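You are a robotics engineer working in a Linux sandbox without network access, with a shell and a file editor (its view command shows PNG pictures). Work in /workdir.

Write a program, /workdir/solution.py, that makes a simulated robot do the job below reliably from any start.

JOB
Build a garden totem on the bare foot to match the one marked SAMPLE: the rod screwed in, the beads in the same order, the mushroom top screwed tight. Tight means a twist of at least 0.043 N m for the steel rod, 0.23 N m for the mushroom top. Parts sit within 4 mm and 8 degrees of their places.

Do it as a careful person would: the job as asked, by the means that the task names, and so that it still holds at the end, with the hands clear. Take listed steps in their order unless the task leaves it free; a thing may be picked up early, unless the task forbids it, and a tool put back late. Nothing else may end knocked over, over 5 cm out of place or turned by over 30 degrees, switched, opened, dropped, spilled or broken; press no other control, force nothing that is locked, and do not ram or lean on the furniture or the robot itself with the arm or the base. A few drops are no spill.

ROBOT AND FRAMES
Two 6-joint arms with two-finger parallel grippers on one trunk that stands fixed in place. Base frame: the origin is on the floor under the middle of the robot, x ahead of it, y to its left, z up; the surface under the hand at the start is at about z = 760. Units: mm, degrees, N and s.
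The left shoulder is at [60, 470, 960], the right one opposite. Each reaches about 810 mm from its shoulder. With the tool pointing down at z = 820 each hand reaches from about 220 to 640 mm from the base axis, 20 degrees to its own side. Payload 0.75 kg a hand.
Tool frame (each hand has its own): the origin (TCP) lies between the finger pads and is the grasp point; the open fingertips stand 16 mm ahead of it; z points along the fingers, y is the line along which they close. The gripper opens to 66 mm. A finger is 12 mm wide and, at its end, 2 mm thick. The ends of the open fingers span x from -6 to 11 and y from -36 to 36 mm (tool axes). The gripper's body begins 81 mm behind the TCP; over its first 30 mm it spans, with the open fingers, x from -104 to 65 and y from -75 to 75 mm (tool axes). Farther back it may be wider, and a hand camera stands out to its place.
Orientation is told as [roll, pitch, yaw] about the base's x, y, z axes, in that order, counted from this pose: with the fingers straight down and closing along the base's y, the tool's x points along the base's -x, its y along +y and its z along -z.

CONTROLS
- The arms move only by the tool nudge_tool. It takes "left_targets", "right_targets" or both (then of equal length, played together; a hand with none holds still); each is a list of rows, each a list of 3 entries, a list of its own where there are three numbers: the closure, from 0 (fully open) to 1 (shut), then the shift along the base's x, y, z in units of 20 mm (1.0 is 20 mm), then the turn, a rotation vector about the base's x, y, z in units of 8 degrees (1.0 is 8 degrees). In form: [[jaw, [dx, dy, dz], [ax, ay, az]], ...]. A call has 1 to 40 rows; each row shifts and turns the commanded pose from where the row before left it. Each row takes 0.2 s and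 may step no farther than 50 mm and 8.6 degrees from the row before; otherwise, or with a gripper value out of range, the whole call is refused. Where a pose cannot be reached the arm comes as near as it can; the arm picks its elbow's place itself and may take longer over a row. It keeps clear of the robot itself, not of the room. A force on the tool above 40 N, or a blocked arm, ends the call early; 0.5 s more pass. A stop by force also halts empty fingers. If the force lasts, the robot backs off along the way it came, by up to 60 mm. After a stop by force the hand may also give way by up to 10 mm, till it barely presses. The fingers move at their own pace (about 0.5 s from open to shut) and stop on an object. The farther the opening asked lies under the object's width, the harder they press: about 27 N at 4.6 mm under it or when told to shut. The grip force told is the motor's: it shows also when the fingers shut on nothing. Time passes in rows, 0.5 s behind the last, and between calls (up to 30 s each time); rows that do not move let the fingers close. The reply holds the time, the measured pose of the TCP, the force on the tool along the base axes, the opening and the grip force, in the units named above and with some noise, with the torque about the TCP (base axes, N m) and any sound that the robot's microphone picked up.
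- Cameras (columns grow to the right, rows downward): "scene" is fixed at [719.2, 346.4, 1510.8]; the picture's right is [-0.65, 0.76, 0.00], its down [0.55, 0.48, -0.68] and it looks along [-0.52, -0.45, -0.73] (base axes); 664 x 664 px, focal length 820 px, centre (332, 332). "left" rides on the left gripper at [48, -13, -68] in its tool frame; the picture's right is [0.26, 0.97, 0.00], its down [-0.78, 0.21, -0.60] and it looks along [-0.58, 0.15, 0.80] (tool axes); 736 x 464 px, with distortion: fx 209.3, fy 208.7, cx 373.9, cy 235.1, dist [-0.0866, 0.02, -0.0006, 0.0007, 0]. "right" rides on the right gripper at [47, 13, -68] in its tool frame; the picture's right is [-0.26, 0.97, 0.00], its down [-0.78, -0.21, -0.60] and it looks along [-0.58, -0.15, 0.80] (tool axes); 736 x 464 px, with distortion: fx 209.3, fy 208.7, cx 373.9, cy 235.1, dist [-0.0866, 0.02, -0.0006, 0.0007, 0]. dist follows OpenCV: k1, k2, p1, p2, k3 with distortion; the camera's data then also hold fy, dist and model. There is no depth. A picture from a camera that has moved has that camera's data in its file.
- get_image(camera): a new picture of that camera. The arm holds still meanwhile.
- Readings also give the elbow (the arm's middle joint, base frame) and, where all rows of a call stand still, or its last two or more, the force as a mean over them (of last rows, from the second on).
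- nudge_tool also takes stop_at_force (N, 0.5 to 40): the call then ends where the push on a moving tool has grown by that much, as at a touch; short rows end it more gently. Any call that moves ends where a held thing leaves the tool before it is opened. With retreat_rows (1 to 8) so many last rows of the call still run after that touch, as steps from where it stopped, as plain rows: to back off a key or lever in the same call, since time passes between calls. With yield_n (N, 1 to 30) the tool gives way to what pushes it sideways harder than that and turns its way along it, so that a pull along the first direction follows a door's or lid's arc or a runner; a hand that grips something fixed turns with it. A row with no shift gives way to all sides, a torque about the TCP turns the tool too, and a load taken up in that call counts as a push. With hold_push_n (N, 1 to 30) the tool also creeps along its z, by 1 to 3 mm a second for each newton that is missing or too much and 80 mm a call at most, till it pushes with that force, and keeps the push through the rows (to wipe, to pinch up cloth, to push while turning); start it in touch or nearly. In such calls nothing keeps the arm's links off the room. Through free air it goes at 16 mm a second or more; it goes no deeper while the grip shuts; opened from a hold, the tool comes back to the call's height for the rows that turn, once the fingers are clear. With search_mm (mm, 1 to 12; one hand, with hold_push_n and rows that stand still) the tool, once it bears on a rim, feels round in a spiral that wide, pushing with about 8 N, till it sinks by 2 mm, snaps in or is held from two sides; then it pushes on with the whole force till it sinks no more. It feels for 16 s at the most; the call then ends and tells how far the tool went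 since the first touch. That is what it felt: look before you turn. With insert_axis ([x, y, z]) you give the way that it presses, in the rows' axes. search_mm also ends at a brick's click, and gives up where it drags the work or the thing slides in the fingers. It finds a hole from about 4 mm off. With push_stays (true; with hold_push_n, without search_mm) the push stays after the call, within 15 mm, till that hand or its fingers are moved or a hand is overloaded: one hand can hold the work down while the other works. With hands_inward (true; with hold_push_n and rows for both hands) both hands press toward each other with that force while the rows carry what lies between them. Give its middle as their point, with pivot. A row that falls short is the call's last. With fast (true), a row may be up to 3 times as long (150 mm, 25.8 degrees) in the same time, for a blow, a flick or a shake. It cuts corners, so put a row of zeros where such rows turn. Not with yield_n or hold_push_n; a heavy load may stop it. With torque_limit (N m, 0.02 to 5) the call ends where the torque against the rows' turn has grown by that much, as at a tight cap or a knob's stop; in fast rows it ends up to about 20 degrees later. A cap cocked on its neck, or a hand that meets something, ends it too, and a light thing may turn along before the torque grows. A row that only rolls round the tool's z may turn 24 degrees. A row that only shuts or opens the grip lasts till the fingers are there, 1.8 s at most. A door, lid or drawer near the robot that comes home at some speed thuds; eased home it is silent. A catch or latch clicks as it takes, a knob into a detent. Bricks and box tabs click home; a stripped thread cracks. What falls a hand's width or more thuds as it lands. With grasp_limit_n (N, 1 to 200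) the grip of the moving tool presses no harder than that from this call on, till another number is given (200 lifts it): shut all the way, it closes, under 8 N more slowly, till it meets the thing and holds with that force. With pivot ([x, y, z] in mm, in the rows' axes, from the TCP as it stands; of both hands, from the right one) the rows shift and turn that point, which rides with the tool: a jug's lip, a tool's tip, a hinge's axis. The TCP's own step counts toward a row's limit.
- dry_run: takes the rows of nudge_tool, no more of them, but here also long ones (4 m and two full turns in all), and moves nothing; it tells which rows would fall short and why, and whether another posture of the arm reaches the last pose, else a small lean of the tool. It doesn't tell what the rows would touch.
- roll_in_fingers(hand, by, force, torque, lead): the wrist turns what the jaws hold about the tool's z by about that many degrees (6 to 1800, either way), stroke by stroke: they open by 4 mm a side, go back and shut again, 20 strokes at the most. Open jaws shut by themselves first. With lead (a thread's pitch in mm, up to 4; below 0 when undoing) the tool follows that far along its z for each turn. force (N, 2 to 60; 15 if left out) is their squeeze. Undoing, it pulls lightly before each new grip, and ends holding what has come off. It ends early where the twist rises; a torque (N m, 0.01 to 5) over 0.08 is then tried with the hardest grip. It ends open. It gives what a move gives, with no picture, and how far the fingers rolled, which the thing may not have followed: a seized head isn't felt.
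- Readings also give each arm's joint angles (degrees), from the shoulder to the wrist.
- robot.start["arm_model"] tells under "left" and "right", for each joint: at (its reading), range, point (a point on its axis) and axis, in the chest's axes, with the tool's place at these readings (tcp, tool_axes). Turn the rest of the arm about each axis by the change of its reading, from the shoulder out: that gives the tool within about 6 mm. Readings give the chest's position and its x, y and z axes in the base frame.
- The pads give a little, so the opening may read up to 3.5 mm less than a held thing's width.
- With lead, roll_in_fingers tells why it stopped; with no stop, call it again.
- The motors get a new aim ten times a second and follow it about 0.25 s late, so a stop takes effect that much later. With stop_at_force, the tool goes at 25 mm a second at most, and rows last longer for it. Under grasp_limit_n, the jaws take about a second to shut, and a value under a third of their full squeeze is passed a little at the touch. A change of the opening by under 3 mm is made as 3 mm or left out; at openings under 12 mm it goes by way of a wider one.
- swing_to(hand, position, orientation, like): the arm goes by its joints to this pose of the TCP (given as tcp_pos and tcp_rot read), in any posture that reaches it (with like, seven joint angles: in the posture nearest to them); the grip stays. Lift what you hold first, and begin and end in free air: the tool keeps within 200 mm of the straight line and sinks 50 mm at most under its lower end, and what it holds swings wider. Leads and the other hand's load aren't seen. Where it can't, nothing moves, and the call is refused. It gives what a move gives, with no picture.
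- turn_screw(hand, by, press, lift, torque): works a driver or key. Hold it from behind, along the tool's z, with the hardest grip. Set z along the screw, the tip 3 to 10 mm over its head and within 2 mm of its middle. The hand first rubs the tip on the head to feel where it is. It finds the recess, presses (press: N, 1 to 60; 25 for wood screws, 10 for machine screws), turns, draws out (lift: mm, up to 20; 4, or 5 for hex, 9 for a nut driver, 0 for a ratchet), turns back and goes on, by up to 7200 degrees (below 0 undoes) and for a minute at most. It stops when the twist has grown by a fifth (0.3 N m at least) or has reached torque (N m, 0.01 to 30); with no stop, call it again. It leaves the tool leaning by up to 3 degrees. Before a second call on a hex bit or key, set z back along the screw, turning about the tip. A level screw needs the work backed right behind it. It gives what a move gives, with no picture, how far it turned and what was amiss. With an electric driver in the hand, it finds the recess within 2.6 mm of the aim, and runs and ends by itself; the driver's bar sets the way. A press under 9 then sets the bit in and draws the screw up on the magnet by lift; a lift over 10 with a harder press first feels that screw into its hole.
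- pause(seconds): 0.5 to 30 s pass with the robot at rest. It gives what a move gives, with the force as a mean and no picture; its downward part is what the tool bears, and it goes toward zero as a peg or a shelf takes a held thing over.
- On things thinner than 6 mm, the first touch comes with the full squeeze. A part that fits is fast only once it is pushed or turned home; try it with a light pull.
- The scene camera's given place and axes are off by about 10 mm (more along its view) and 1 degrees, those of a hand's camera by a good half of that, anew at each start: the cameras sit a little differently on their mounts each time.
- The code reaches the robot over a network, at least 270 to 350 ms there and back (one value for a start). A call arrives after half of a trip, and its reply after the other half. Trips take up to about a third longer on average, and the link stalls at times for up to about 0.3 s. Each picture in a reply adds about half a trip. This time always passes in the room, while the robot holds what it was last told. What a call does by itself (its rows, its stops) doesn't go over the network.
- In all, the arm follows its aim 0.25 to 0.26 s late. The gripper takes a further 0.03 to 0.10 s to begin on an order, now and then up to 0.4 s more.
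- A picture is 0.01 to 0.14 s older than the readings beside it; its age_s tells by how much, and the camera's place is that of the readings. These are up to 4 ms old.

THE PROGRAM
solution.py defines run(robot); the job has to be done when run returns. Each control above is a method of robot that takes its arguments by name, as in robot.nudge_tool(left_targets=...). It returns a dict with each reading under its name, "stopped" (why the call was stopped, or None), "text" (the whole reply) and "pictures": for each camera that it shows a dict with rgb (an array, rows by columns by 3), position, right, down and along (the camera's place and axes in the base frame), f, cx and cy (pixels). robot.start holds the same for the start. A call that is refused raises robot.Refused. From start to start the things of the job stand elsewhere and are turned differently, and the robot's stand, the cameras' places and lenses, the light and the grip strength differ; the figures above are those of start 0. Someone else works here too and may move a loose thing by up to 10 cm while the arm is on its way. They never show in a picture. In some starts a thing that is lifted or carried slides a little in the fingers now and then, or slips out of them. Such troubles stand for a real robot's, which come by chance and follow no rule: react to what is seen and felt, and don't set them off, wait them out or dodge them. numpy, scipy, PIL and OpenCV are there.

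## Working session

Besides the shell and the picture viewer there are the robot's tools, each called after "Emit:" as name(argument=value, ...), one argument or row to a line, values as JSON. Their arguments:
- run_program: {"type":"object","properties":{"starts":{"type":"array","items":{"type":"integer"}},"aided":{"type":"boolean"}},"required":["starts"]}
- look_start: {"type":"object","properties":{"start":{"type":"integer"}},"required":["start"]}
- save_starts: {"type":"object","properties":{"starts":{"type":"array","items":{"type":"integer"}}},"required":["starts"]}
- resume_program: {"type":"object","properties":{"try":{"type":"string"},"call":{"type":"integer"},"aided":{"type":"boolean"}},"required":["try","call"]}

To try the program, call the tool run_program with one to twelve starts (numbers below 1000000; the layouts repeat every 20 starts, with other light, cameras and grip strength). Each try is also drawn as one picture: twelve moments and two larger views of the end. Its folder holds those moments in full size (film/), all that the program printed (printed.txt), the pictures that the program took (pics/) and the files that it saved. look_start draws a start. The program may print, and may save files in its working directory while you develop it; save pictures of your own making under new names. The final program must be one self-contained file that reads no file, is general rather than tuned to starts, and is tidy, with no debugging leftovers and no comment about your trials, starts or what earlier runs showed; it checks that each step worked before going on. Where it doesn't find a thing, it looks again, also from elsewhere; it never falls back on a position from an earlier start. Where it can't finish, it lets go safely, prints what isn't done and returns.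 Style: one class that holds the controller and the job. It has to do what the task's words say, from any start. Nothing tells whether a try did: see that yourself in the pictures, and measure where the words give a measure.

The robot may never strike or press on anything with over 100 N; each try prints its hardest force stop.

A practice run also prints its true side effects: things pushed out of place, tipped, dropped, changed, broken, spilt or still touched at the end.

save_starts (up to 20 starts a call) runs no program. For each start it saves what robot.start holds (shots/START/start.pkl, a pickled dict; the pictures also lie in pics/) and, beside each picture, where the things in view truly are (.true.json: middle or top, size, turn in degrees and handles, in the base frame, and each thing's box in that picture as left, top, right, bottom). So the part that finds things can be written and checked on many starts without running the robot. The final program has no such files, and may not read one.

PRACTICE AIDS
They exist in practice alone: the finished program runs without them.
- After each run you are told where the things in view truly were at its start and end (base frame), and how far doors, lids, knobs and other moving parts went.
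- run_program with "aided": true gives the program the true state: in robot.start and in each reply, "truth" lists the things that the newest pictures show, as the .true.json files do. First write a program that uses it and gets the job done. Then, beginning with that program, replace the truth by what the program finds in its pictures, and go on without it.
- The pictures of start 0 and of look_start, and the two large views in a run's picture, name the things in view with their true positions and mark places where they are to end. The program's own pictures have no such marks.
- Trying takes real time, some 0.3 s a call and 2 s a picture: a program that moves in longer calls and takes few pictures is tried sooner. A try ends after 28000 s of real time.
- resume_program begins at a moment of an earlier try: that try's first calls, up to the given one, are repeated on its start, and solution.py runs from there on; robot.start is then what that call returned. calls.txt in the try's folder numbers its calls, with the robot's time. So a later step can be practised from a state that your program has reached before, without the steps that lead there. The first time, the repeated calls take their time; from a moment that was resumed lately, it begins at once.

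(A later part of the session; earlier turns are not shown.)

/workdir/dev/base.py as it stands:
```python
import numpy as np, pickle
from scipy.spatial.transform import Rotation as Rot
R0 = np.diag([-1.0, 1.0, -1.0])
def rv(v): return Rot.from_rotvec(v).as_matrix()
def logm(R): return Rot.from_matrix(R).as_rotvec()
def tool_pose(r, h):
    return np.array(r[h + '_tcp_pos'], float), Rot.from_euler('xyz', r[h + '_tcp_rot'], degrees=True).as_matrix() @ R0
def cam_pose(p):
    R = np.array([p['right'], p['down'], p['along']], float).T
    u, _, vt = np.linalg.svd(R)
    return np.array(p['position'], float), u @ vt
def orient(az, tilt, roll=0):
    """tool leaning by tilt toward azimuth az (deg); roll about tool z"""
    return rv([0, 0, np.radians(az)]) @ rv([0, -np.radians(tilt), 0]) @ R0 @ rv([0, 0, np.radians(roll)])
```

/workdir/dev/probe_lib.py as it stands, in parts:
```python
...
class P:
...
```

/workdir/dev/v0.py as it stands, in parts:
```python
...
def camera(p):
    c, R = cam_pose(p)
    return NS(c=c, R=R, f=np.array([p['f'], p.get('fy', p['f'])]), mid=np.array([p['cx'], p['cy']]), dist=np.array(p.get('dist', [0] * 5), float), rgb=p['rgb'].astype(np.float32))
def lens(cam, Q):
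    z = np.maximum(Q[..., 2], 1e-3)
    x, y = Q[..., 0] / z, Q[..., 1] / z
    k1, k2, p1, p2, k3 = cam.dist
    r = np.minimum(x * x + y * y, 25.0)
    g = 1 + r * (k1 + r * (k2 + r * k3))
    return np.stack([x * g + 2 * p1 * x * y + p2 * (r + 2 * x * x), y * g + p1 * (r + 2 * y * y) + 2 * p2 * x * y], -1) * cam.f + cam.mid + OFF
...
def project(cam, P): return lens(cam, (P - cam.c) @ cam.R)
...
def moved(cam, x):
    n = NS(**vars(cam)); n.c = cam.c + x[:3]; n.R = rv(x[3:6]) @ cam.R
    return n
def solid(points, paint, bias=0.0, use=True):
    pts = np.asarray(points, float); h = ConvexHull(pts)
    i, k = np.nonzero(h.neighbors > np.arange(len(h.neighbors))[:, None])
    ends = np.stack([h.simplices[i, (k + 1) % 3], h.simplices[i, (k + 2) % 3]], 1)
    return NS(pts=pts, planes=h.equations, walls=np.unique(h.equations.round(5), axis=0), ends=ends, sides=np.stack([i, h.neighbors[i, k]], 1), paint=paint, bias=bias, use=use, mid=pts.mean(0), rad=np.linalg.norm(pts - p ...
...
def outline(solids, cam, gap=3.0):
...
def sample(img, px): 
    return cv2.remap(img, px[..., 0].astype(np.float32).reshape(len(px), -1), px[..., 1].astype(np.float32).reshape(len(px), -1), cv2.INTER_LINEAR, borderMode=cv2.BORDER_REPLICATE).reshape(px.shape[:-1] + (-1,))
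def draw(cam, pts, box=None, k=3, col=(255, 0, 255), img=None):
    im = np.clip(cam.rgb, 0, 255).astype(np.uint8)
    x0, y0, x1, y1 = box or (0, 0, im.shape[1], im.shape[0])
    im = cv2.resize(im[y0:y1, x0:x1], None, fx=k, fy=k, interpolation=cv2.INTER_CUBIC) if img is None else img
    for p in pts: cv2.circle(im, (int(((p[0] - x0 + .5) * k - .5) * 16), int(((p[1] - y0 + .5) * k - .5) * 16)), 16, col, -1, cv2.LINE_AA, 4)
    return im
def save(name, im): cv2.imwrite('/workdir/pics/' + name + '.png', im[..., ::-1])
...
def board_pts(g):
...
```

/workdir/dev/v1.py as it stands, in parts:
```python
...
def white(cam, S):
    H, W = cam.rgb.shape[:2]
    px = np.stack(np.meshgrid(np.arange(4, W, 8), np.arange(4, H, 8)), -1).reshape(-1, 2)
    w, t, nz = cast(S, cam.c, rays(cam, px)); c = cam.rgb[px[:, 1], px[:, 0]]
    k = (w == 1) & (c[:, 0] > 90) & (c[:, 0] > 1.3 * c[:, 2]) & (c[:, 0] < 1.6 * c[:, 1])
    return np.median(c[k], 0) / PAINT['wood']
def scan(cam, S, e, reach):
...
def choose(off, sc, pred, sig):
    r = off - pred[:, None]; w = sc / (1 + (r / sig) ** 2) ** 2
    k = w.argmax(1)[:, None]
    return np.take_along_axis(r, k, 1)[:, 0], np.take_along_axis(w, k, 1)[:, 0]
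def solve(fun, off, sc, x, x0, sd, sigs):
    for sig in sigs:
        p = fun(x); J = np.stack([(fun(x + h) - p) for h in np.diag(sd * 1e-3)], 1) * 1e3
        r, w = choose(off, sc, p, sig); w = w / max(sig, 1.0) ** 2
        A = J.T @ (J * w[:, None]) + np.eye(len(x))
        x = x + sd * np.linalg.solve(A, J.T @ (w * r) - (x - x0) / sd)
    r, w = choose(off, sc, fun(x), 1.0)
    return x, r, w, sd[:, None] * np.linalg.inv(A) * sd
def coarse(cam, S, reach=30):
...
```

```bash
cd /workdir/dev; sed -i "s/^G = dict.*/G = dict(bh=39.8, bz=18, br=2.4, dr=32, hr=4.35, hz=28.3, co=51, ci=41, cz=6.2, cx=13.1, cy=13.1, hh=12.6, hH=30, lx0=-40.2, lx1=-15.9, ly0=-228, ly1=-142.2, hx=-10, hy=-85, sx=32, sy=-185, x0=-140, x1=80, y0=-235, y1=235, dz=30)/" v0.py
cat >> v1.py <<'EOF'
F = dict(xa0=-3.5, xb0=5.0, xa1=-11.7, xb1=19.4, t0=1.5, t1=14., y0=0.)
def finger_pts(g, w):
    g = NS(**g); o = []
    for s in (-1, 1):
        o.append(np.array([[x, s * (w / 2 + g.y0 + t), z] for z, xs, T in ((16, (g.xa0, g.xb0), g.t0), (-22, (g.xa1, g.xb1), g.t1)) for x in xs for t in (0, T)]))
    return o
def scan_dark(cam, e, reach):
    s = np.arange(-reach - 2, reach + 2.01, 0.5); t = e.n[:, ::-1] * [1, -1]
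    v = (sum(sample(cam.rgb, e.px[:, None] + s[None, :, None] * e.n[:, None] + k * t[:, None]) for k in (-1, 0, 1)) / 3).max(-1)
    g = v[:, 2:] - v[:, :-2]; g = (g[:, :-2] + 2 * g[:, 1:-1] + g[:, 2:]) / 4
    lo, mid, hi = g[:, 1:-3], g[:, 2:-2], g[:, 3:-1]
    off = s[4:-4] + 0.25 * np.clip((lo - hi) / np.minimum(lo + hi - 2 * mid, -1e-9), -1, 1)
    sc = np.where((mid >= lo) & (mid > hi), np.clip(mid / 20, 0, 1) * np.clip((100 - v[:, :-8]) / 40, 0, 1), 0)
    k = np.argsort(-sc, 1)[:, :4]
    return np.take_along_axis(off, k, 1), np.take_along_axis(sc, k, 1)
def finger_edges(cam, g, w):
    S = [solid(p, 'finger') for p in finger_pts(g, w)]
    e = outline(S, cam); k = (e.P[:, 2] > -20) & (e.wo < 0)
    return NS(**{a: b[k] for a, b in vars(e).items()})
def fit_fingers(views, g, sd=np.r_[[6] * 3, [0.006] * 3], x=None):
    if x is None:
        X = np.stack(np.meshgrid(*[np.arange(-15, 15.1, 1.5)] * 3), -1).reshape(-1, 3); sc = 0
        for cam, w in views:
            e = finger_edges(cam, g, w); P, n = e.P[::4], e.n[::4]
            v = np.clip(cv2.GaussianBlur(cam.rgb.max(-1), (0, 0), 1.5), 50, 110)
            px = lens(cam, (P[None] - cam.c - X[:, None]) @ cam.R)
            sc = sc + (sample(v, px + 3 * n) - sample(v, px - 3 * n)).mean((1, 2))
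        x = np.r_[X[sc.argmax()], 0, 0, 0]
    for reach, sigs in ((6, (3, 2, 1.5)), (3, (1.2, 0.8, 0.6))):
        E = [finger_edges(moved(c, x), g, w) for c, w in views]
        o = [scan_dark(c, e, reach) for (c, w), e in zip(views, E)]
        x, r, wt, C = solve(lambda x: np.concatenate([((project(moved(c, x), e.P) - e.px) * e.n).sum(1) for (c, w), e in zip(views, E)]), np.concatenate([a for a, b in o]), np.concatenate([b for a, b in o]), x, np.zeros(6), sd, sigs)
    return x, E, r, wt, C
def in_tool(pic, r, h):
    cam = camera(pic); p, R = tool_pose(r, h)
    cam.c = R.T @ (cam.c - p); cam.R = R.T @ cam.R
    return cam, r[h + '_grip_width']
EOF
cat > t6.py <<'EOF'
from v1 import *
np.set_printoptions(precision=2,suppress=True,linewidth=220)
L=pickle.load(open('../runs/003_start2/log.pkl','rb'))
sets=[[in_tool(L[i][2]['pictures']['left'],L[i-1][2],'left') for i in (39,42,44,46)]]
for s in range(20):
    d=pickle.load(open(f'../shots/{s}/start.pkl','rb'))
    for h in ('left','right'): sets.append([in_tool(d['pictures'][h],d,h)])
g=dict(F); keys=list(g); xs=[None]*len(sets)
for it in range(6):
    A=np.diag([1/3.**2]*len(keys)); b=np.zeros(len(keys)); ws=[]
    for j,V in enumerate(sets):
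        x,E,r,w,C=fit_fingers(V,g,x=xs[j]); xs[j]=x; ws.append(w.mean()); Jc=[];Jg=[]
        for (c,wd),e in zip(V,E):
            cam=moved(c,x); p0=project(cam,e.P); f=lambda px:((px-p0)*e.n).sum(1)
            D=[[b_-a for a,b_ in zip(finger_pts(g,wd),finger_pts(dict(g,**{k:g[k]+1}),wd))] for k in keys]
            Jc.append(np.stack([f(project(moved(cam,h),e.P))/1e-5 for h in np.eye(6)*1e-5],1))
            Jg.append(np.stack([f(project(cam,e.P+1e-3*np.array([d[i][a]*(1-t)+d[i][b_]*t for i,(a,b_),t in zip(e.wi,e.e,e.t)])))/1e-3 for d in D],1))
        sd=np.r_[[6]*3,[0.006]*3]; sw=np.sqrt(w)[:,None]
        Jc=np.r_[np.concatenate(Jc)*sw,np.diag(1/sd)]; Jg=np.r_[np.concatenate(Jg)*sw,np.zeros((6,len(keys)))]; rr=np.r_[r*sw[:,0],-x/sd]
        Q,_=np.linalg.qr(Jc); Jg-=Q@(Q.T@Jg); A+=Jg.T@Jg; b+=Jg.T@rr
    dx=np.linalg.solve(A,b)
    for k,d in zip(keys,dx): g[k]=round(float(g[k]+d),2)
    X=np.array(xs[1:]); print(np.mean(ws).round(2),np.min(ws).round(2),g,X[::2].mean(0)[:3],X[1::2].mean(0)[:3],X.std(0)[:3],np.degrees(X.mean(0)[3:]),np.degrees(X.std(0)[3:]))
print(xs[0],np.sqrt(np.diag(C)))
print(X[:,:3].T.round(0))
ims=[]
for V,x in [(sets[0][2:3],xs[0]),(sets[14],xs[14])]:
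    c,w=V[0]; c=moved(c,x); c.rgb=255*(c.rgb/255)**.6; ims.append(draw(c,finger_edges(c,g,w).px,(150,150,650,350),3))
save('h',np.vstack(ims))
EOF
python3 t6.py
```

```text
0.34 0.19 {'xa0': -1.75, 'xb0': 7.05, 'xa1': -9.43, 'xb1': 20.62, 't0': 1.15, 't1': 12.86, 'y0': 0.23} [-2.37  1.37  1.78] [-3.43 -1.35  1.78] [3.9  3.44 4.98] [0.   0.02 0.  ] [0.11 0.07 0.08]
0.41 0.27 {'xa0': -1.19, 'xb0': 8.1, 'xa1': -8.57, 'xb1': 20.71, 't0': 0.57, 't1': 11.16, 'y0': 0.28} [-0.4   1.3  -0.78] [-1.56 -1.27 -0.67] [3.95 3.43 4.96] [ 0.   -0.02  0.01] [0.24 0.06 0.16]
0.46 0.33 {'xa0': -1.08, 'xb0': 8.63, 'xa1': -8.36, 'xb1': 19.66, 't0': 0.51, 't1': 12.37, 'y0': 0.33} [ 0.48  1.26 -0.97] [-0.71 -1.23 -0.97] [3.98 3.45 4.9 ] [-0.   -0.06  0.01] [0.29 0.06 0.19]
0.51 0.38 {'xa0': -1.1, 'xb0': 8.93, 'xa1': -8.4, 'xb1': 18.34, 't0': 0.66, 't1': 13.62, 'y0': 0.35} [ 0.92  1.19 -0.84] [-0.24 -1.18 -0.76] [3.99 3.44 4.96] [ 0.   -0.15  0.  ] [0.27 0.08 0.17]
0.69 0.46 {'xa0': -1.16, 'xb0': 8.96, 'xa1': -8.55, 'xb1': 17.69, 't0': 0.76, 't1': 14.33, 'y0': 0.38} [ 1.08  1.15 -0.88] [-0.12 -1.17 -0.86] [3.88 3.41 4.99] [-0.01 -0.28  0.01] [0.27 0.14 0.24]
0.73 0.56 {'xa0': -1.26, 'xb0': 8.87, 'xa1': -8.61, 'xb1': 17.47, 't0': 0.86, 't1': 14.59, 'y0': 0.42} [ 0.77  1.19 -1.23] [-0.46 -1.21 -1.25] [3.86 3.44 4.99] [-0.01 -0.06  0.01] [0.29 0.18 0.25]
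[-1.19 -0.38  4.63  0.01  0.   -0.  ] [0.24 0.52 0.3  0.   0.   0.  ]
[[  4.   4.  -3.  -7.  -1.  -2.   5.  -4.   4.   2.  -2.   2.   8.   1.  -4.  -1.  -1.   6.  -6.   3.  -0.  -1.   6.   3.  -5.   4.   4.  -6.  -0.  -0.   4.   2.   0.  -6.  -2.  -5.   5.  -2.   0.  -1.]
 [ -2.   1.   4.  -2.  -0.   2.  -1.  -2.   3.  -2.  -0.  -2.  -5.  -3.   4.  -4.   4.   6.  -5.  -1.   2.  -4.  -2.  -3.   6.   0.   5.   4.  -1.  -2.   6.   3.  -1.  -3.   1.  -2.   5.  -7.   3.  -5.]
 [ -5.  -4.   4.  -4.   4.  -8. -14.   4.  -3.  -4.  -0.  -6. -12.   3.   3.  -4.  -0.  -5.   0.  -5.   1.   9.  -1.  -1.  12.  -3.   0.  -0.   0.  -1.  -4.  -1.   2.   3.   0.  -4.  -8.   0.  -4.   6.]]
```

View /workdir/pics/h.png

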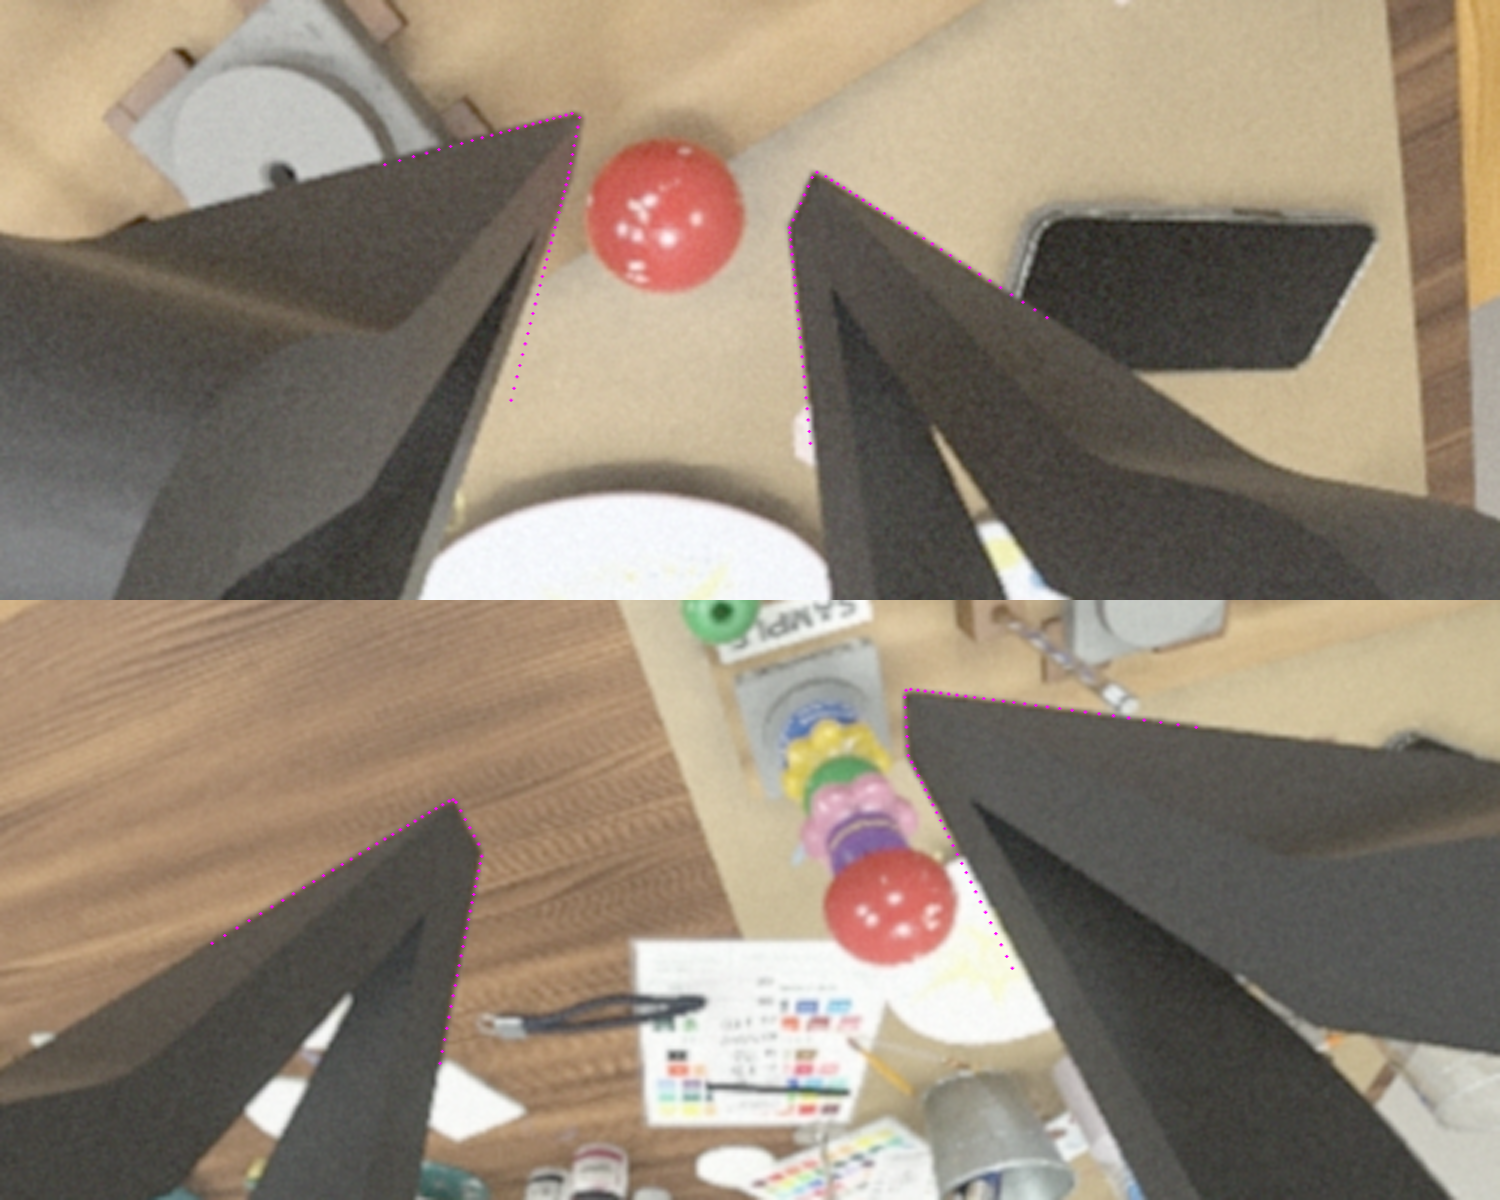

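```bash
cd /workdir/dev; sed -i "s/^F = dict.*/F = dict(xa0=-1.3, xb0=8.8, xa1=-8.6, xb1=17.5, t0=1.0, t1=12., y0=0., y1=2.)/; s/o.append(np.array(\[\[x, s \* (w \/ 2 + g.y0 + t), z\] for z, xs, T in ((16, (g.xa0, g.xb0), g.t0), (-22, (g.xa1, g.xb1), g.t1))/o.append(np.array([[x, s * (w \/ 2 + y + t), z] for z, xs, T, y in ((16, (g.xa0, g.xb0), g.t0, g.y0), (-22, (g.xa1, g.xb1), g.t1, g.y1))/" v1.py; sed -i 's/for it in range(6)/for it in range(12)/' t6.py; python3 t6.py | tail -8
```

```text
0.87 0.64 {'xa0': -1.03, 'xb0': 8.84, 'xa1': -14.43, 'xb1': 16.56, 't0': 1.89, 't1': 14.67, 'y0': 0.05, 'y1': 3.71} [ 0.67  0.64 -0.82] [-0.64 -0.74 -0.99] [4.07 3.44 5.05] [-0.    0.   -0.01] [0.21 0.18 0.29]
0.87 0.65 {'xa0': -1.03, 'xb0': 8.84, 'xa1': -14.43, 'xb1': 16.56, 't0': 1.89, 't1': 14.67, 'y0': 0.05, 'y1': 3.71} [ 0.67  0.64 -0.82] [-0.64 -0.74 -0.99] [4.06 3.44 5.05] [-0.    0.   -0.02] [0.21 0.18 0.29]
0.87 0.65 {'xa0': -1.03, 'xb0': 8.84, 'xa1': -14.43, 'xb1': 16.56, 't0': 1.89, 't1': 14.67, 'y0': 0.05, 'y1': 3.71} [ 0.67  0.64 -0.82] [-0.64 -0.74 -0.99] [4.06 3.44 5.05] [-0.    0.   -0.02] [0.21 0.18 0.29]
0.87 0.65 {'xa0': -1.03, 'xb0': 8.84, 'xa1': -14.43, 'xb1': 16.56, 't0': 1.89, 't1': 14.67, 'y0': 0.05, 'y1': 3.71} [ 0.67  0.63 -0.82] [-0.64 -0.74 -0.99] [4.06 3.44 5.05] [-0.    0.   -0.02] [0.21 0.18 0.29]
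[-0.82 -0.35  4.73  0.01 -0.    0.  ] [0.27 0.49 0.52 0.   0.   0.  ]
[[  4.   3.  -3.  -8.  -1.  -2.   5.  -4.   4.   1.  -3.   2.   8.   0.  -5.  -2.  -2.   6.  -7.   3.  -0.  -2.   6.   3.  -6.   4.   4.  -6.  -0.  -1.   4.   2.   0.  -7.  -2.  -6.   5.  -2.   0.   0.]
 [ -3.   2.   3.  -1.  -1.   3.  -2.  -1.   3.  -1.  -1.  -2.  -7.  -2.   4.  -4.   4.   6.  -5.  -0.   1.  -3.  -3.  -3.   6.   1.   4.   5.  -2.  -2.   5.   3.  -2.  -2.   0.  -1.   4.  -6.   3.  -6.]
 [ -4.  -3.   4.  -3.   5.  -8. -14.   5.  -2.  -3.   0.  -5. -13.   3.   3.  -4.   0.  -5.   1.  -5.   1.  10.  -1.  -0.  13.  -2.   1.  -0.   1.  -1.  -4.  -1.   2.   3.   1.  -4.  -8.   0.  -4.   3.]]
```

```bash
cd /workdir/dev; cat > kin.py <<'EOF'
from base import *
UP, BEND, FORE, HAND = 305.9, np.radians(11.25), 300.0, 200.0
SH = {'left': np.array([60., 470, 960]), 'right': np.array([60., -470, 960])}
SG = {'left': -1., 'right': 1.}
def rx(a): return np.array([[1, 0, 0], [0, np.cos(a), -np.sin(a)], [0, np.sin(a), np.cos(a)]])
def ry(a): return np.array([[np.cos(a), 0, np.sin(a)], [0, 1, 0], [-np.sin(a), 0, np.cos(a)]])
def rz(a): return np.array([[np.cos(a), -np.sin(a), 0], [np.sin(a), np.cos(a), 0], [0, 0, 1]])
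def joints(r, h):
    q = np.radians(r[h + '_joint angles'])[[0, 1, 3, 4, 5, 6]]
    return q * [SG[h], 1, 1, SG[h], 1, SG[h]]
def fk(h, q, jac=False):
    A = rz(q[0]); B = A @ ry(q[1] + q[2]); C = B @ rz(q[3]); D = C @ ry(q[4]); E = D @ rz(q[5])
    el = SH[h] + UP * (A @ ry(q[1] + BEND))[:, 2]; w = el + FORE * B[:, 2]; p = w + HAND * E[:, 2]
    if not jac: return p, E
    ax = np.array([A[:, 2], A[:, 1], A[:, 1], B[:, 2], C[:, 1], D[:, 2]]); o = np.array([SH[h], SH[h], el, w, w, w])
    return np.c_[np.cross(ax, p - o), ax].T
def ik(h, p, R):
    w = p - HAND * R[:, 2] - SH[h]; r = np.hypot(w[0], w[1]); D = np.linalg.norm(w)
    up = np.arctan2(r, w[2]) - np.arccos(np.clip((UP ** 2 + D ** 2 - FORE ** 2) / (2 * UP * D), -1, 1))
    fo = np.arctan2(r - UP * np.sin(up), w[2] - UP * np.cos(up)); az = np.arctan2(w[1], w[0])
    M = (rz(az) @ ry(fo)).T @ R
    return np.array([az, up - BEND, fo - up + BEND, np.arctan2(M[1, 2], M[0, 2]), np.arccos(np.clip(M[2, 2], -1, 1)), np.arctan2(M[2, 1], -M[2, 0])])
EOF
cat > t7.py <<'EOF'
from kin import *
np.set_printoptions(precision=2,suppress=True,linewidth=220)
L=pickle.load(open('../runs/003_start2/log.pkl','rb'))
for h in ('left','right'):
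    r=L[0][2]; q=joints(r,h); p,R=tool_pose(r,h); print(np.degrees(q),np.degrees(ik(h,p,R)),fk(h,q)[0]-p,np.degrees(logm(fk(h,q)[1]@R.T)))
h='left'; prev=None
for i,(n,kw,r) in enumerate(L):
    if n!='nudge_tool' or 29<=i<51 or (i>51 and i%2): continue
    p,R=tool_pose(r,h); q=ik(h,p,R); pc,Rc=kw['cmd'][h]
    if i>50: Rc=rv(np.radians([6.4,6.6,0]))@Rc
    qc=ik(h,pc,Rc); J=fk(h,q,True)
    tau=J.T@np.r_[np.array(r.get(h+'_mean force',r[h+'_wrist_force']))/1000,r[h+'_wrist_torque']]
    print(i,'rd-ik',np.degrees(joints(r,h)-q).round(1) if i<30 else '','dq',np.degrees(q-prev).round(1) if prev is not None else '','lag',np.degrees(qc-q),'tau',tau); prev=q
EOF
python3 t7.py
```

```text
[-49.9   5.2  77.1  -0.   98.6 -49.7] [-49.9    5.13  77.14   0.07  98.59 -49.78] [-0.03 -0.37 -0.3 ] [-0.01  0.08 -0.1 ]
[ 62.1  27.8  49.1   0.  103.9  61.8] [ 62.12  27.83  49.06   0.02 103.91  61.83] [ 0.2  -0.22  0.08] [-0.   -0.02 -0.  ]
1 rd-ik [ 0.   0.1 -0.1 -0.   0.  -0. ] dq  lag [ 0.07 -0.05  0.03  0.22 -0.18 -0.07] tau [-0.06 -0.18 -2.23 -0.07 -1.24 -0.01]
3 rd-ik [ 0.   0.1 -0.1 -0.   0.1 -0. ] dq [ 0.  -0.   0.1  0.  -0.   0. ] lag [ 0.06 -0.02 -0.04  0.22 -0.15 -0.08] tau [ 0.05 -0.33 -2.26 -0.04 -1.22 -0.04]
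4 rd-ik [ 0.   0.1 -0.1 -0.   0.1 -0. ] dq [-0. -0.  0. -0. -0. -0.] lag [ 0.06  0.   -0.09  0.22 -0.13 -0.08] tau [-0.02 -0.31 -2.   -0.07 -1.05 -0.01]
5 rd-ik [-0.   0.   0.  -0.1 -0.   0.1] dq [ -3.4  21.2 -30.5   0.1   8.5  -3.6] lag [ 0.    0.52 -1.2   0.02  0.4   0.  ] tau [ 0.14  1.01  2.69 -0.    1.96  0.02]
8 rd-ik [ 0.   0.1 -0.1 -0.1  0.1  0.1] dq [  1.5   0.3  18.   -0.  -19.2   1.4] lag [ 0.1   0.83 -0.67  0.04  0.48  0.19] tau [-0.08 -1.41 -1.23 -0.09 -0.13 -0.05]
11 rd-ik [-0.   0.1 -0.1  0.1 -0.1  0.1] dq [ 0.3  0.3  0.3 -0.7  0.3 45.6] lag [-0.15  0.54 -0.98  0.76  0.17 -0.41] tau [-0.07  0.33  1.29  0.07  0.78  0.02]
14 rd-ik [-0.   0.1 -0.1 -0.  -0.   0.1] dq [ -0.4 -13.4  28.    3.  -43.6  -2.1] lag [-0.53 -0.58 -0.25  2.11 -0.28 -2.5 ] tau [ 0.01  0.57 -2.35  0.05 -1.23  0.03]
17 rd-ik [ 0.   0.  -0.1 -0.1  0.   0.1] dq [-0.   4.4  3.   0.6 -8.7 -0.8] lag [-0.52  0.93 -0.44  3.55 -0.26 -3.84] tau [ 0.3  -1.47 -1.48 -0.06 -0.4  -0.1 ]
20 rd-ik [ 0.   0.  -0.1  0.1  0.   0. ] dq [ 10.2   5.2  -7.7 -43.   21.5  86.8] lag [-0.32  0.17 -0.34  0.39 -1.52 -0.48] tau [-0.74 -0.06  1.95  0.33  1.02  0.06]
23 rd-ik [ 0.   0.1  0.  -0.  -0.1  0. ] dq [ -20.1    0.5   -0.8   80.2    1.7 -167.6] lag [-0.21  0.97 -1.74 -0.38  0.94 -0.  ] tau [ 0.85  0.17  2.34 -0.3   1.19 -0.01]
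26 rd-ik [ 0.   0.1 -0.1 -0.1 -0.   0.2] dq [  6.2  -6.4  -5.5 -39.4  -6.3  84. ] lag [-0.21 -0.83 -0.98  1.36 -0.15 -1.27] tau [-0.21  2.35  1.76  0.03  0.32  0.06]
51 rd-ik  dq [ 14.6  12.2 -20.8   0.4  46.   14.9] lag [ 0.12  0.47 -0.77  0.07  0.02 -0.11] tau [-0.13 -0.15  0.36 -0.02  0.39 -0.01]
52 rd-ik  dq [ 0.2  0.  -0.1  0.   0.   0.1] lag [ 0.08  0.67 -1.09  0.07  0.14 -0.14] tau [-0.03  0.73  2.83 -0.02  1.68 -0.01]
54 rd-ik  dq [ 0.1  0.4 -0.8 -0.   0.3  0.1] lag [ 0.17  0.75 -1.1   0.1   0.16 -0.06] tau [-0.12  0.89  3.22 -0.09  1.86 -0.03]
56 rd-ik  dq [ 0.2  0.4 -0.5 -0.1  0.1  0.2] lag [ 0.15  0.78 -1.41  0.2   0.42 -0.09] tau [-0.09  0.83  3.15 -0.06  1.87  0.02]
58 rd-ik  dq [ 0.  0. -0.  0.  0.  0.] lag [-0.08  0.27 -0.57  0.16  0.09 -0.31] tau [-0.22 -0.43 -0.6  -0.07 -0.22  0.03]
60 rd-ik  dq [-0.   0.1  0.5 -0.  -0.1 -0.1] lag [-0.24 -0.25 -0.25  0.14 -0.11 -0.46] tau [ 0.13 -0.77 -2.39  0.13 -1.29  0.03]
62 rd-ik  dq [-0.2 -0.   0.8 -0.  -0.3 -0.2] lag [-0.29 -0.69 -0.32  0.12 -0.12 -0.49] tau [ 0.01 -0.36 -3.21  0.13 -2.14  0.04]
64 rd-ik  dq [-0.3 -0.3  0.8 -0.  -0.3 -0.3] lag [-0.25 -0.89 -0.33  0.09 -0.1  -0.44] tau [-0.01 -0.18 -3.32  0.14 -2.3   0.05]
66 rd-ik  dq [ 0.  -0.2  0.3  0.  -0.1  0. ] lag [ 0.03 -0.99 -0.07  0.13 -0.26 -0.17] tau [-0.09  0.11 -3.22  0.03 -2.33 -0.04]
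68 rd-ik  dq [ 0.2 -0.4  0.9  0.  -0.4  0.2] lag [ 0.09 -0.88 -0.36  0.14 -0.08 -0.11] tau [-0.12 -0.13 -3.32 -0.01 -2.27  0.01]
70 rd-ik  dq [ 0.3 -0.3  0.3 -0.  -0.   0.3] lag [ 0.09 -0.95 -0.13  0.23 -0.27 -0.13] tau [-0.13 -0.18 -3.41 -0.06 -2.33 -0.02]
72 rd-ik  dq [ 0.  -0.1  0.1 -0.  -0.1  0. ] lag [-0.21 -0.52 -0.76  0.2   0.03 -0.42] tau [ 0.08  1.11  0.61 -0.01 -0.18  0.  ]
74 rd-ik  dq [-0.2 -0.1 -0.2  0.   0.1 -0.2] lag [-0.29 -0.12 -1.12  0.14  0.21 -0.49] tau [0.2  1.56 2.13 0.12 0.65 0.02]
76 rd-ik  dq [-0.2 -0.  -0.5  0.1  0.1 -0.2] lag [-0.35  0.27 -1.2   0.03  0.34 -0.55] tau [0.14 1.16 2.55 0.07 1.17 0.01]
78 rd-ik  dq [-0.3  0.1 -0.8 -0.   0.4 -0.3] lag [-0.35  0.55 -0.96  0.02  0.23 -0.56] tau [0.26 1.11 3.16 0.24 1.68 0.06]
80 rd-ik  dq [-0.1 -0.  -0.2  0.   0.4 -0.2] lag [-0.28  0.39 -1.01  0.01  0.26 -0.38] tau [0.08 1.14 2.85 0.09 1.45 0.03]
82 rd-ik  dq [-0.   0.1 -0.4 -0.   0.6 -0. ] lag [-0.27  0.12 -0.91  0.04  0.1  -0.37] tau [0.06 1.15 2.26 0.09 0.97 0.04]
84 rd-ik  dq [-0.  -0.  -0.3 -0.   0.4 -0. ] lag [-0.24 -0.02 -0.85  0.05  0.18 -0.33] tau [0.06 1.27 2.3  0.06 1.03 0.01]
86 rd-ik  dq [-0.   0.1 -0.1 -0.   0.1 -0. ] lag [-0.22  0.11 -0.43  0.05 -0.37 -0.33] tau [ 0.13  0.2   0.4   0.11  0.4  -0.01]
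88 rd-ik  dq [ 0.  -0.   0.  -0.  -0.5  0. ] lag [-0.23  0.32 -0.19  0.06 -0.3  -0.35] tau [-0.04 -0.84 -1.22  0.08 -0.34  0.08]
90 rd-ik  dq [-0.   0.   0.3 -0.1 -0.6  0. ] lag [-0.22  0.5  -0.18  0.13 -0.2  -0.37] tau [-0.04 -1.24 -1.55  0.07 -0.39  0.04]
92 rd-ik  dq [-0.1  0.   0.2  0.1 -0.4  0. ] lag [-0.15  0.65 -0.11  0.04 -0.31 -0.39] tau [ 0.1  -1.6  -1.39  0.12 -0.1   0.03]
```

```bash
cd /workdir/dev; sed -i "s/^F = dict.*/F = {'xa0': -1.03, 'xb0': 8.84, 'xa1': -14.43, 'xb1': 16.56, 't0': 1.89, 't1': 14.67, 'y0': 0.05, 'y1': 3.71}/" v1.py
cat > ctl.py <<'EOF'
from v1 import *
from kin import *
BAND = np.radians([0.2, 0.7, 0.45, 0.1, 0.3, 0.2])
PRIOR = np.r_[np.radians([1, .7, .7, 2, 1.5, 3.5]), 1, 1, 1, np.radians(.1)]
DRIFT = np.radians([.15, .15, .2, .6, .4, .6])
def solve2(fun, off, sc, x, S0, sigs):
    W = np.linalg.inv(S0); sd = np.sqrt(np.diag(S0))
    for sig in sigs:
        p = fun(x); J = np.stack([(fun(x + h) - p) for h in np.diag(sd * 1e-3)], 1) * 1e3 / sd
        r, w = choose(off, sc, p, sig); w = w / max(sig, 1.0) ** 2
        A = J.T @ (J * w[:, None]) + W
        x = x + np.linalg.solve(A, J.T @ (w * r) - W @ x)
    return x, choose(off, sc, fun(x), 1.0)[1], np.linalg.inv(A)
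class C:
    def __init__(s, robot, state=None):
        s.r = robot; s.log = [('start', {}, robot.start)]; s.last = robot.start
        s.arm = {h: NS(x=np.zeros(10), P=np.diag(PRIOR ** 2), seen=joints(s.last, h), slack=np.zeros(6), jaw=0.0, mount=None) for h in SH}
        if state: s.arm, s.o, s.B = state
        else:
            f = [t for t in s.last['truth'] if 'foot' in t['name']][0]
            s.B = rz(np.radians(f['yaw'] + 90)); s.o = np.array(f['centre']) - [0, 0, 15]
            for h in SH:
                cam, w = in_tool(s.last['pictures'][h], s.last, h)
                x = fit_fingers([(cam, w)], F)[0]; c = moved(cam, x); s.arm[h].mount = (c.c, c.R)
        s.S = [solid(a[0] @ s.B.T + s.o, *a[1:]) for a in board_pts(G)]
        s.states = {}
    def call(s, name, **kw):
        import copy
        s.states[len(s.log) - 1] = copy.deepcopy((s.arm, s.o, s.B))
        r = getattr(s.r, name)(**kw); s.log.append((name, kw, r))
        if 'left_tcp_pos' in r: s.last = r
        ex = [l for l in r['text'].split('\n') if not l.startswith(('left_', 'right_', 'chest', 't:', 'taken', 'left joints', 'right joints'))]
        if ex: print('   #', len(s.log) - 1, ex)
        return r
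    def q(s, h):
        q = joints(s.last, h); p, R = tool_pose(s.last, h); a, A = fk(h, q); J = fk(h, q, True); W = np.r_[[10.] * 3, [1500.] * 3]
        return q + np.linalg.solve((J.T * W ** 2) @ J + np.eye(6) * 1500. ** 2, (J.T * W ** 2) @ np.r_[p - a, logm(R @ A.T)])
    def actual(s, h, q, x):
        p, R = fk(h, q + x[:6]); Z = rz(x[9])
        return s.o + Z @ (p - s.o) + x[6:9], Z @ R
    def pose(s, h): return s.actual(h, s.q(h), s.arm[h].x)
    def aim(s, h, p, R):
        x = s.arm[h].x; Z = rz(-x[9])
        return ik(h, s.o + Z @ (p - x[6:9] - s.o), Z @ R) - x[:6]
    def look(s, h, show=True):
        a = s.arm[h]; cam = camera(s.call('get_image', camera=h)['pictures'][h]); q = s.q(h)
        a.P[:6, :6] += np.diag((DRIFT * min(1, 0.15 + np.abs(q - a.seen).max() / 0.5)) ** 2); a.seen = q
        def eye(x):
            p, R = s.actual(h, q, x); return p + R @ a.mount[0], R @ a.mount[1]
        cam.c, cam.R = eye(a.x)
        H = np.stack([np.r_[c - cam.c, logm(R @ cam.R.T)] / 1e-5 for c, R in (eye(a.x + d) for d in np.eye(10) * 1e-5)], 1)
        S0 = H @ a.P @ H.T + np.diag(np.r_[[.3] * 3, [.002] * 3] ** 2)
        cam.white = white(cam, s.S); x = coarse(cam, s.S) if np.trace(S0[3:, 3:]) > 0.03 ** 2 else np.zeros(6)
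        for reach, sigs in ((8, (4, 3, 2, 1.5)), (3, (1.2, 0.8, 0.6, 0.6))):
            c = moved(cam, x); e = outline(s.S, c); off, sc = scan(c, s.S, e, reach)
            x, w, Cv = solve2(lambda x: ((project(moved(cam, x), e.P) - e.px) * e.n).sum(1), off, sc, x, S0, sigs)
        K = a.P @ H.T @ np.linalg.inv(S0); a.x = a.x + K @ x; a.P = a.P - K @ (S0 - Cv) @ K.T
        if show: print(len(s.log) - 1, 'look', h, 'corr', x[:3].round(1), np.degrees(x[3:]).round(1), 'w', w.mean().round(2), 'dq', np.degrees(a.x[:6]).round(2), 'q', np.degrees(q).round(0))
        return moved(cam, x)
    def rows(s, h, poses, step, astep):
        out = []
        for (a, A), (b, B) in zip(poses, poses[1:]):
            d = b - a; w = np.degrees(logm(B @ A.T)); n = int(max(1, np.ceil(np.linalg.norm(d) / step), np.ceil(np.linalg.norm(w) / astep)))
            out += [[s.arm[h].jaw, list(d / n / 20), list(w / n / 8)]] * n
        return out
    def follow(s, h, path, step=25, astep=7, hold=1, **kw):
        a = s.arm[h]; q = q0 = s.q(h); poses = [fk(h, q + a.slack)]
        for p, R in path:
            g = s.aim(h, np.array(p, float), R); d = g - q; q = g
            k = np.clip(np.abs(d) / np.radians([.05, .1, .12, .2, .2, .3]), 0, 1) ** 2
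            a.slack = a.slack + k * (BAND * np.sign(d) - a.slack)
            poses.append(fk(h, q + a.slack))
        rows = s.rows(h, poses, step, astep) + [[a.jaw, [0, 0, 0], [0, 0, 0]]] * hold
        for i in range(0, len(rows), 40):
            r = s.call('nudge_tool', **{h + '_targets': rows[i:i + 40]}, **kw)
            if r['stopped']: break
        return r
    def miss(s, h, p, R):
        a, A = s.pose(h); return a - p, np.degrees(logm(A @ R.T))
    def go(s, h, p, R, tol=3, n=5, **kw):
        p = np.array(p, float); es = []
        for i in range(n):
            r = s.follow(h, [(p, R)], **kw); e, w = s.miss(h, p, R); es.append(np.linalg.norm(e).round(1))
            if r['stopped'] or (np.linalg.norm(e) < tol and np.linalg.norm(w) < max(tol, 0.6)): break
        s.show(h, 'go %s' % [float(e) for e in es])
        return r
    def grip(s, h, w, **kw):
        s.arm[h].jaw = float(np.clip(1 - w / 66, 0, 1))
        r = s.call('nudge_tool', **{h + '_targets': [[s.arm[h].jaw, [0, 0, 0], [0, 0, 0]]] * 3}, **kw); s.show(h, 'grip'); return r
    def show(s, h, tag=''):
        p, R = s.pose(h); r = s.last
        print(len(s.log) - 1, tag, 'p', p.round(1), 'z', R[:, 2].round(3), 'F', r[h + '_wrist_force'], 'T', r[h + '_wrist_torque'], 'w', r[h + '_grip_width'], r[h + '_grasp_force'], r['stopped'] or '')
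    def truth(s, *names, cam='scene'):
        r = s.call('get_image', camera=cam) if cam else s.log[-1][2]
        for t in r['truth']:
            if any(n in t['name'] for n in names): print('    ', len(s.log) - 1, t['name'], t['centre'], 'yaw', t['yaw'], 'tilt', t['tilt'], t['foot_top_z'])
def run(robot):
    np.set_printoptions(suppress=True, linewidth=200)
    s = C(robot, STATE)
    try: main(s)
    finally: pickle.dump((s.log, s.states), open('log.pkl', 'wb'))
EOF
cat > mk.py <<'EOF'
import sys, re, pickle, base64
src=''
for f in ['base.py','v0.py','v1.py','kin.py','ctl.py',sys.argv[1]]:
    src+=re.sub(r'^from (base|v0|v1|kin|ctl) import \*\n','',open('/workdir/dev/'+f).read(),flags=re.M)
st='None'
if len(sys.argv)>2:
    st="pickle.loads(__import__('base64').b64decode(%r))"%base64.b64encode(pickle.dumps(pickle.load(open('/workdir/runs/'+sys.argv[2]+'/log.pkl','rb'))[1][int(sys.argv[3])]))
open('/workdir/solution.py','w').write(src+'\nSTATE = '+st+'\n')
EOF
cat > p2.py <<'EOF'
def main(s):
    h = 'left'; R = orient(-55, 0); rod = np.array([365, 15, 0.]); foot = np.array([375, 100, 0.]); up = np.array([0, 0, 1.])
    s.look(h); s.grip(h, 30)
    s.go(h, rod + up * 960, R); s.look(h)
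    s.go(h, rod + up * 935, R, 1); s.look(h)
    s.go(h, rod + up * 902, R, 0.6, 8); s.look(h)
    s.grip(h, 0); s.look(h); s.truth('rod', cam=None)
    s.go(h, rod + up * 920, R, 2, 1); s.go(h, rod + up * 955, R, 2); s.look(h); s.truth('rod', cam=None)
    s.go(h, foot + up * 950, R, 2); s.look(h); s.truth('rod', cam=None)
    s.go(h, foot + up * 938, R, 0.6, 8); s.look(h); s.truth('rod')
    s.call('pause', seconds=0.5)
EOF
python3 mk.py p2.py
```

```text
(no output)
```

Emit:
run_program(
  starts=[2],
  aided=true,
)

```text
start 2: the program ran to its end; ended at 45 s after 39 calls; force stops 0; side effects: totem rod is still touched; picture: runs/004_start2/film.png
truly, at the start (base frame, mm): blue bead middle [262.0, 85.0, 785.0], turned 23.0 degrees; yellow bead middle [254.0, 208.0, 778.0], turned 34.0 degrees; green bead middle [256.0, -92.0, 788.0], turned -90.0 degrees; pink bead middle [348.0, 326.0, 778.0], turned 165.0 degrees; purple bead middle [413.0, 9.0, 783.0], turned -170.0 degrees; steel rod middle [365.0, 15.0, 842.0], turned -90.0 degrees; mushroom top middle [453.0, 183.0, 790.0], turned 75.0 degrees; sample totem middle [407.0, -85.0, 866.0], turned -90.0 degrees; bare totem foot middle [375.0, 100.0, 785.0], turned -90.0 degrees; totem board middle [345.0, 100.0, 780.0], turned -90.0 degrees
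truly, at the end (base frame, mm): blue bead middle [262.0, 85.0, 785.0], turned 23.0 degrees; yellow bead middle [254.0, 208.0, 778.0], turned 34.0 degrees; green bead middle [256.0, -92.0, 788.0], turned -90.0 degrees; pink bead middle [348.0, 326.0, 778.0], turned 165.0 degrees; purple bead middle [413.0, 9.0, 783.0], turned -170.0 degrees; steel rod middle [386.0, 78.0, 858.0], turned -102.0 degrees; mushroom top middle [453.0, 183.0, 790.0], turned 75.0 degrees; bare totem foot middle [375.0, 100.0, 785.0], turned -90.0 degrees; totem board middle [345.0, 100.0, 780.0], turned -90.0 degrees; sample totem middle [407.0, -85.0, 866.0], turned -90.0 degrees; painted plate middle [649.0, 33.0, 771.0], turned -90.0 degrees; phone middle [609.0, 333.0, 765.0], turned -126.0 degrees; palette middle [749.0, 192.0, 766.0], turned -52.0 degrees
er arm; short by 13.0 mm and 0.0 degrees)']
   # 16 ['left hand out of reach, approached as far as the arm can: row 1 (row 1: the arm would meet the other arm; short by 13.0 mm and 0.0 degrees)']
   # 17 ['left hand out of reach, approached as far as the arm can: row 1 (row 1: the arm would meet the other arm; short by 13.0 mm and 0.0 degrees)']
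   # 18 ['left hand out of reach, approached as far as the arm can: row 1 (row 1: the arm would meet the other arm; short by 13.0 mm and 0.0 degrees)']
   # 19 ['left hand out of reach, approached as far as the arm can: row 1 (row 1: the arm would meet the other arm; short by 13.0 mm and 0.0 degrees)']
   # 20 ['left hand out of reach, approached as far as the arm can: row 1 (row 1: the arm would meet the other arm; short by 13.0 mm and 0.0 degrees)']
20 go [27.3, 26.7, 26.5, 26.3, 26.1, 26.0, 25.9, 25.8] p [364.5  15.4 927.8] z [-0.002  0.002 -1.   ] F [3.0, -3.4, 1.7] T [0.13, 0.08, -0.02] w 29.9 0.1 
21 look left corr [-0.  -0.2  0.1] [ 0. -0.  0.] w 0.44 dq [ 0.7   0.07 -0.15  0.09  1.22 -1.26] q [-57.  43.  50.  -0.  87.  -0.]
22 grip p [365.2  14.2 926.3] z [ 0.004 -0.003 -1.   ] F [8.4, -13.5, 6.3] T [0.18, 0.15, -0.02] w 6.1 27.4 
23 look left corr [-0.1 -0.3  0.1] [0. 0. 0.] w 0.46 dq [ 0.69  0.1  -0.22  0.09  1.28 -1.3 ] q [-57.  43.  50.  -0.  86.  -0.]
     23 steel rod [365.0, 14.0, 842.0] yaw -91.0 tilt 1 [770.0, 915.0]
24 go [6.3] p [365.4  14.1 926.2] z [ 0.007 -0.008 -1.   ] F [7.0, -11.5, 9.6] T [0.26, 0.13, -0.01] w 6.1 27.1 
25 go [1.9] p [364.9  16.8 955.6] z [-0.005  0.005 -1.   ] F [-9.9, 13.7, -4.9] T [-0.19, -0.19, 0.05] w 6.1 26.9 
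26 look left corr [ 0.2  0.1 -0. ] [ 0. -0. -0.] w 0.48 dq [ 0.69  0.11 -0.23  0.13  1.31 -1.27] q [-57.  42.  45.  -0.  92.   0.]
     26 steel rod [365.0, 16.0, 872.0] yaw -95.0 tilt 1 [799.0, 944.0]
27 go [1.0] p [375.1 100.9 950.1] z [-0.006 -0.002 -1.   ] F [9.5, -11.9, 0.5] T [0.18, 0.19, 0.05] w 6.5 26.9 
28 look left corr [ 0.2 -0.6 -0.2] [ 0.2 -0.   0. ] w 0.42 dq [ 0.64  0.27 -0.45  0.24  1.46 -1.39] q [-50.  27.  73.  -0.  79.   6.]
     28 steel rod [386.0, 79.0, 869.0] yaw -101.0 tilt 20 [799.0, 938.0]
36 go [3.4, 1.0, 1.1, 2.8, 2.4, 2.4, 2.2, 1.3] p [375.3  99.7 939.2] z [-0.    -0.002 -1.   ] F [0.5, -1.1, 2.8] T [0.16, 0.24, 0.01] w 6.5 27.1 
37 look left corr [ 0.2 -0.4 -0.1] [ 0.   0.1 -0.1] w 0.41 dq [ 0.63  0.36 -0.6   0.21  1.56 -1.35] q [-50.  27.  75.  -0.  77.   7.]
     38 steel rod [386.0, 77.0, 858.0] yaw -102.0 tilt 21 [789.0, 928.0]
```

```bash
cd /workdir/dev; sed -i "s/    s.look(h); s.grip(h, 30)/    s.go('right', (300, -480, 1100), orient(0, 0), 30, step=40); s.look(h); s.grip(h, 30)/" p2.py; python3 mk.py p2.py
```

```text
(no output)
```

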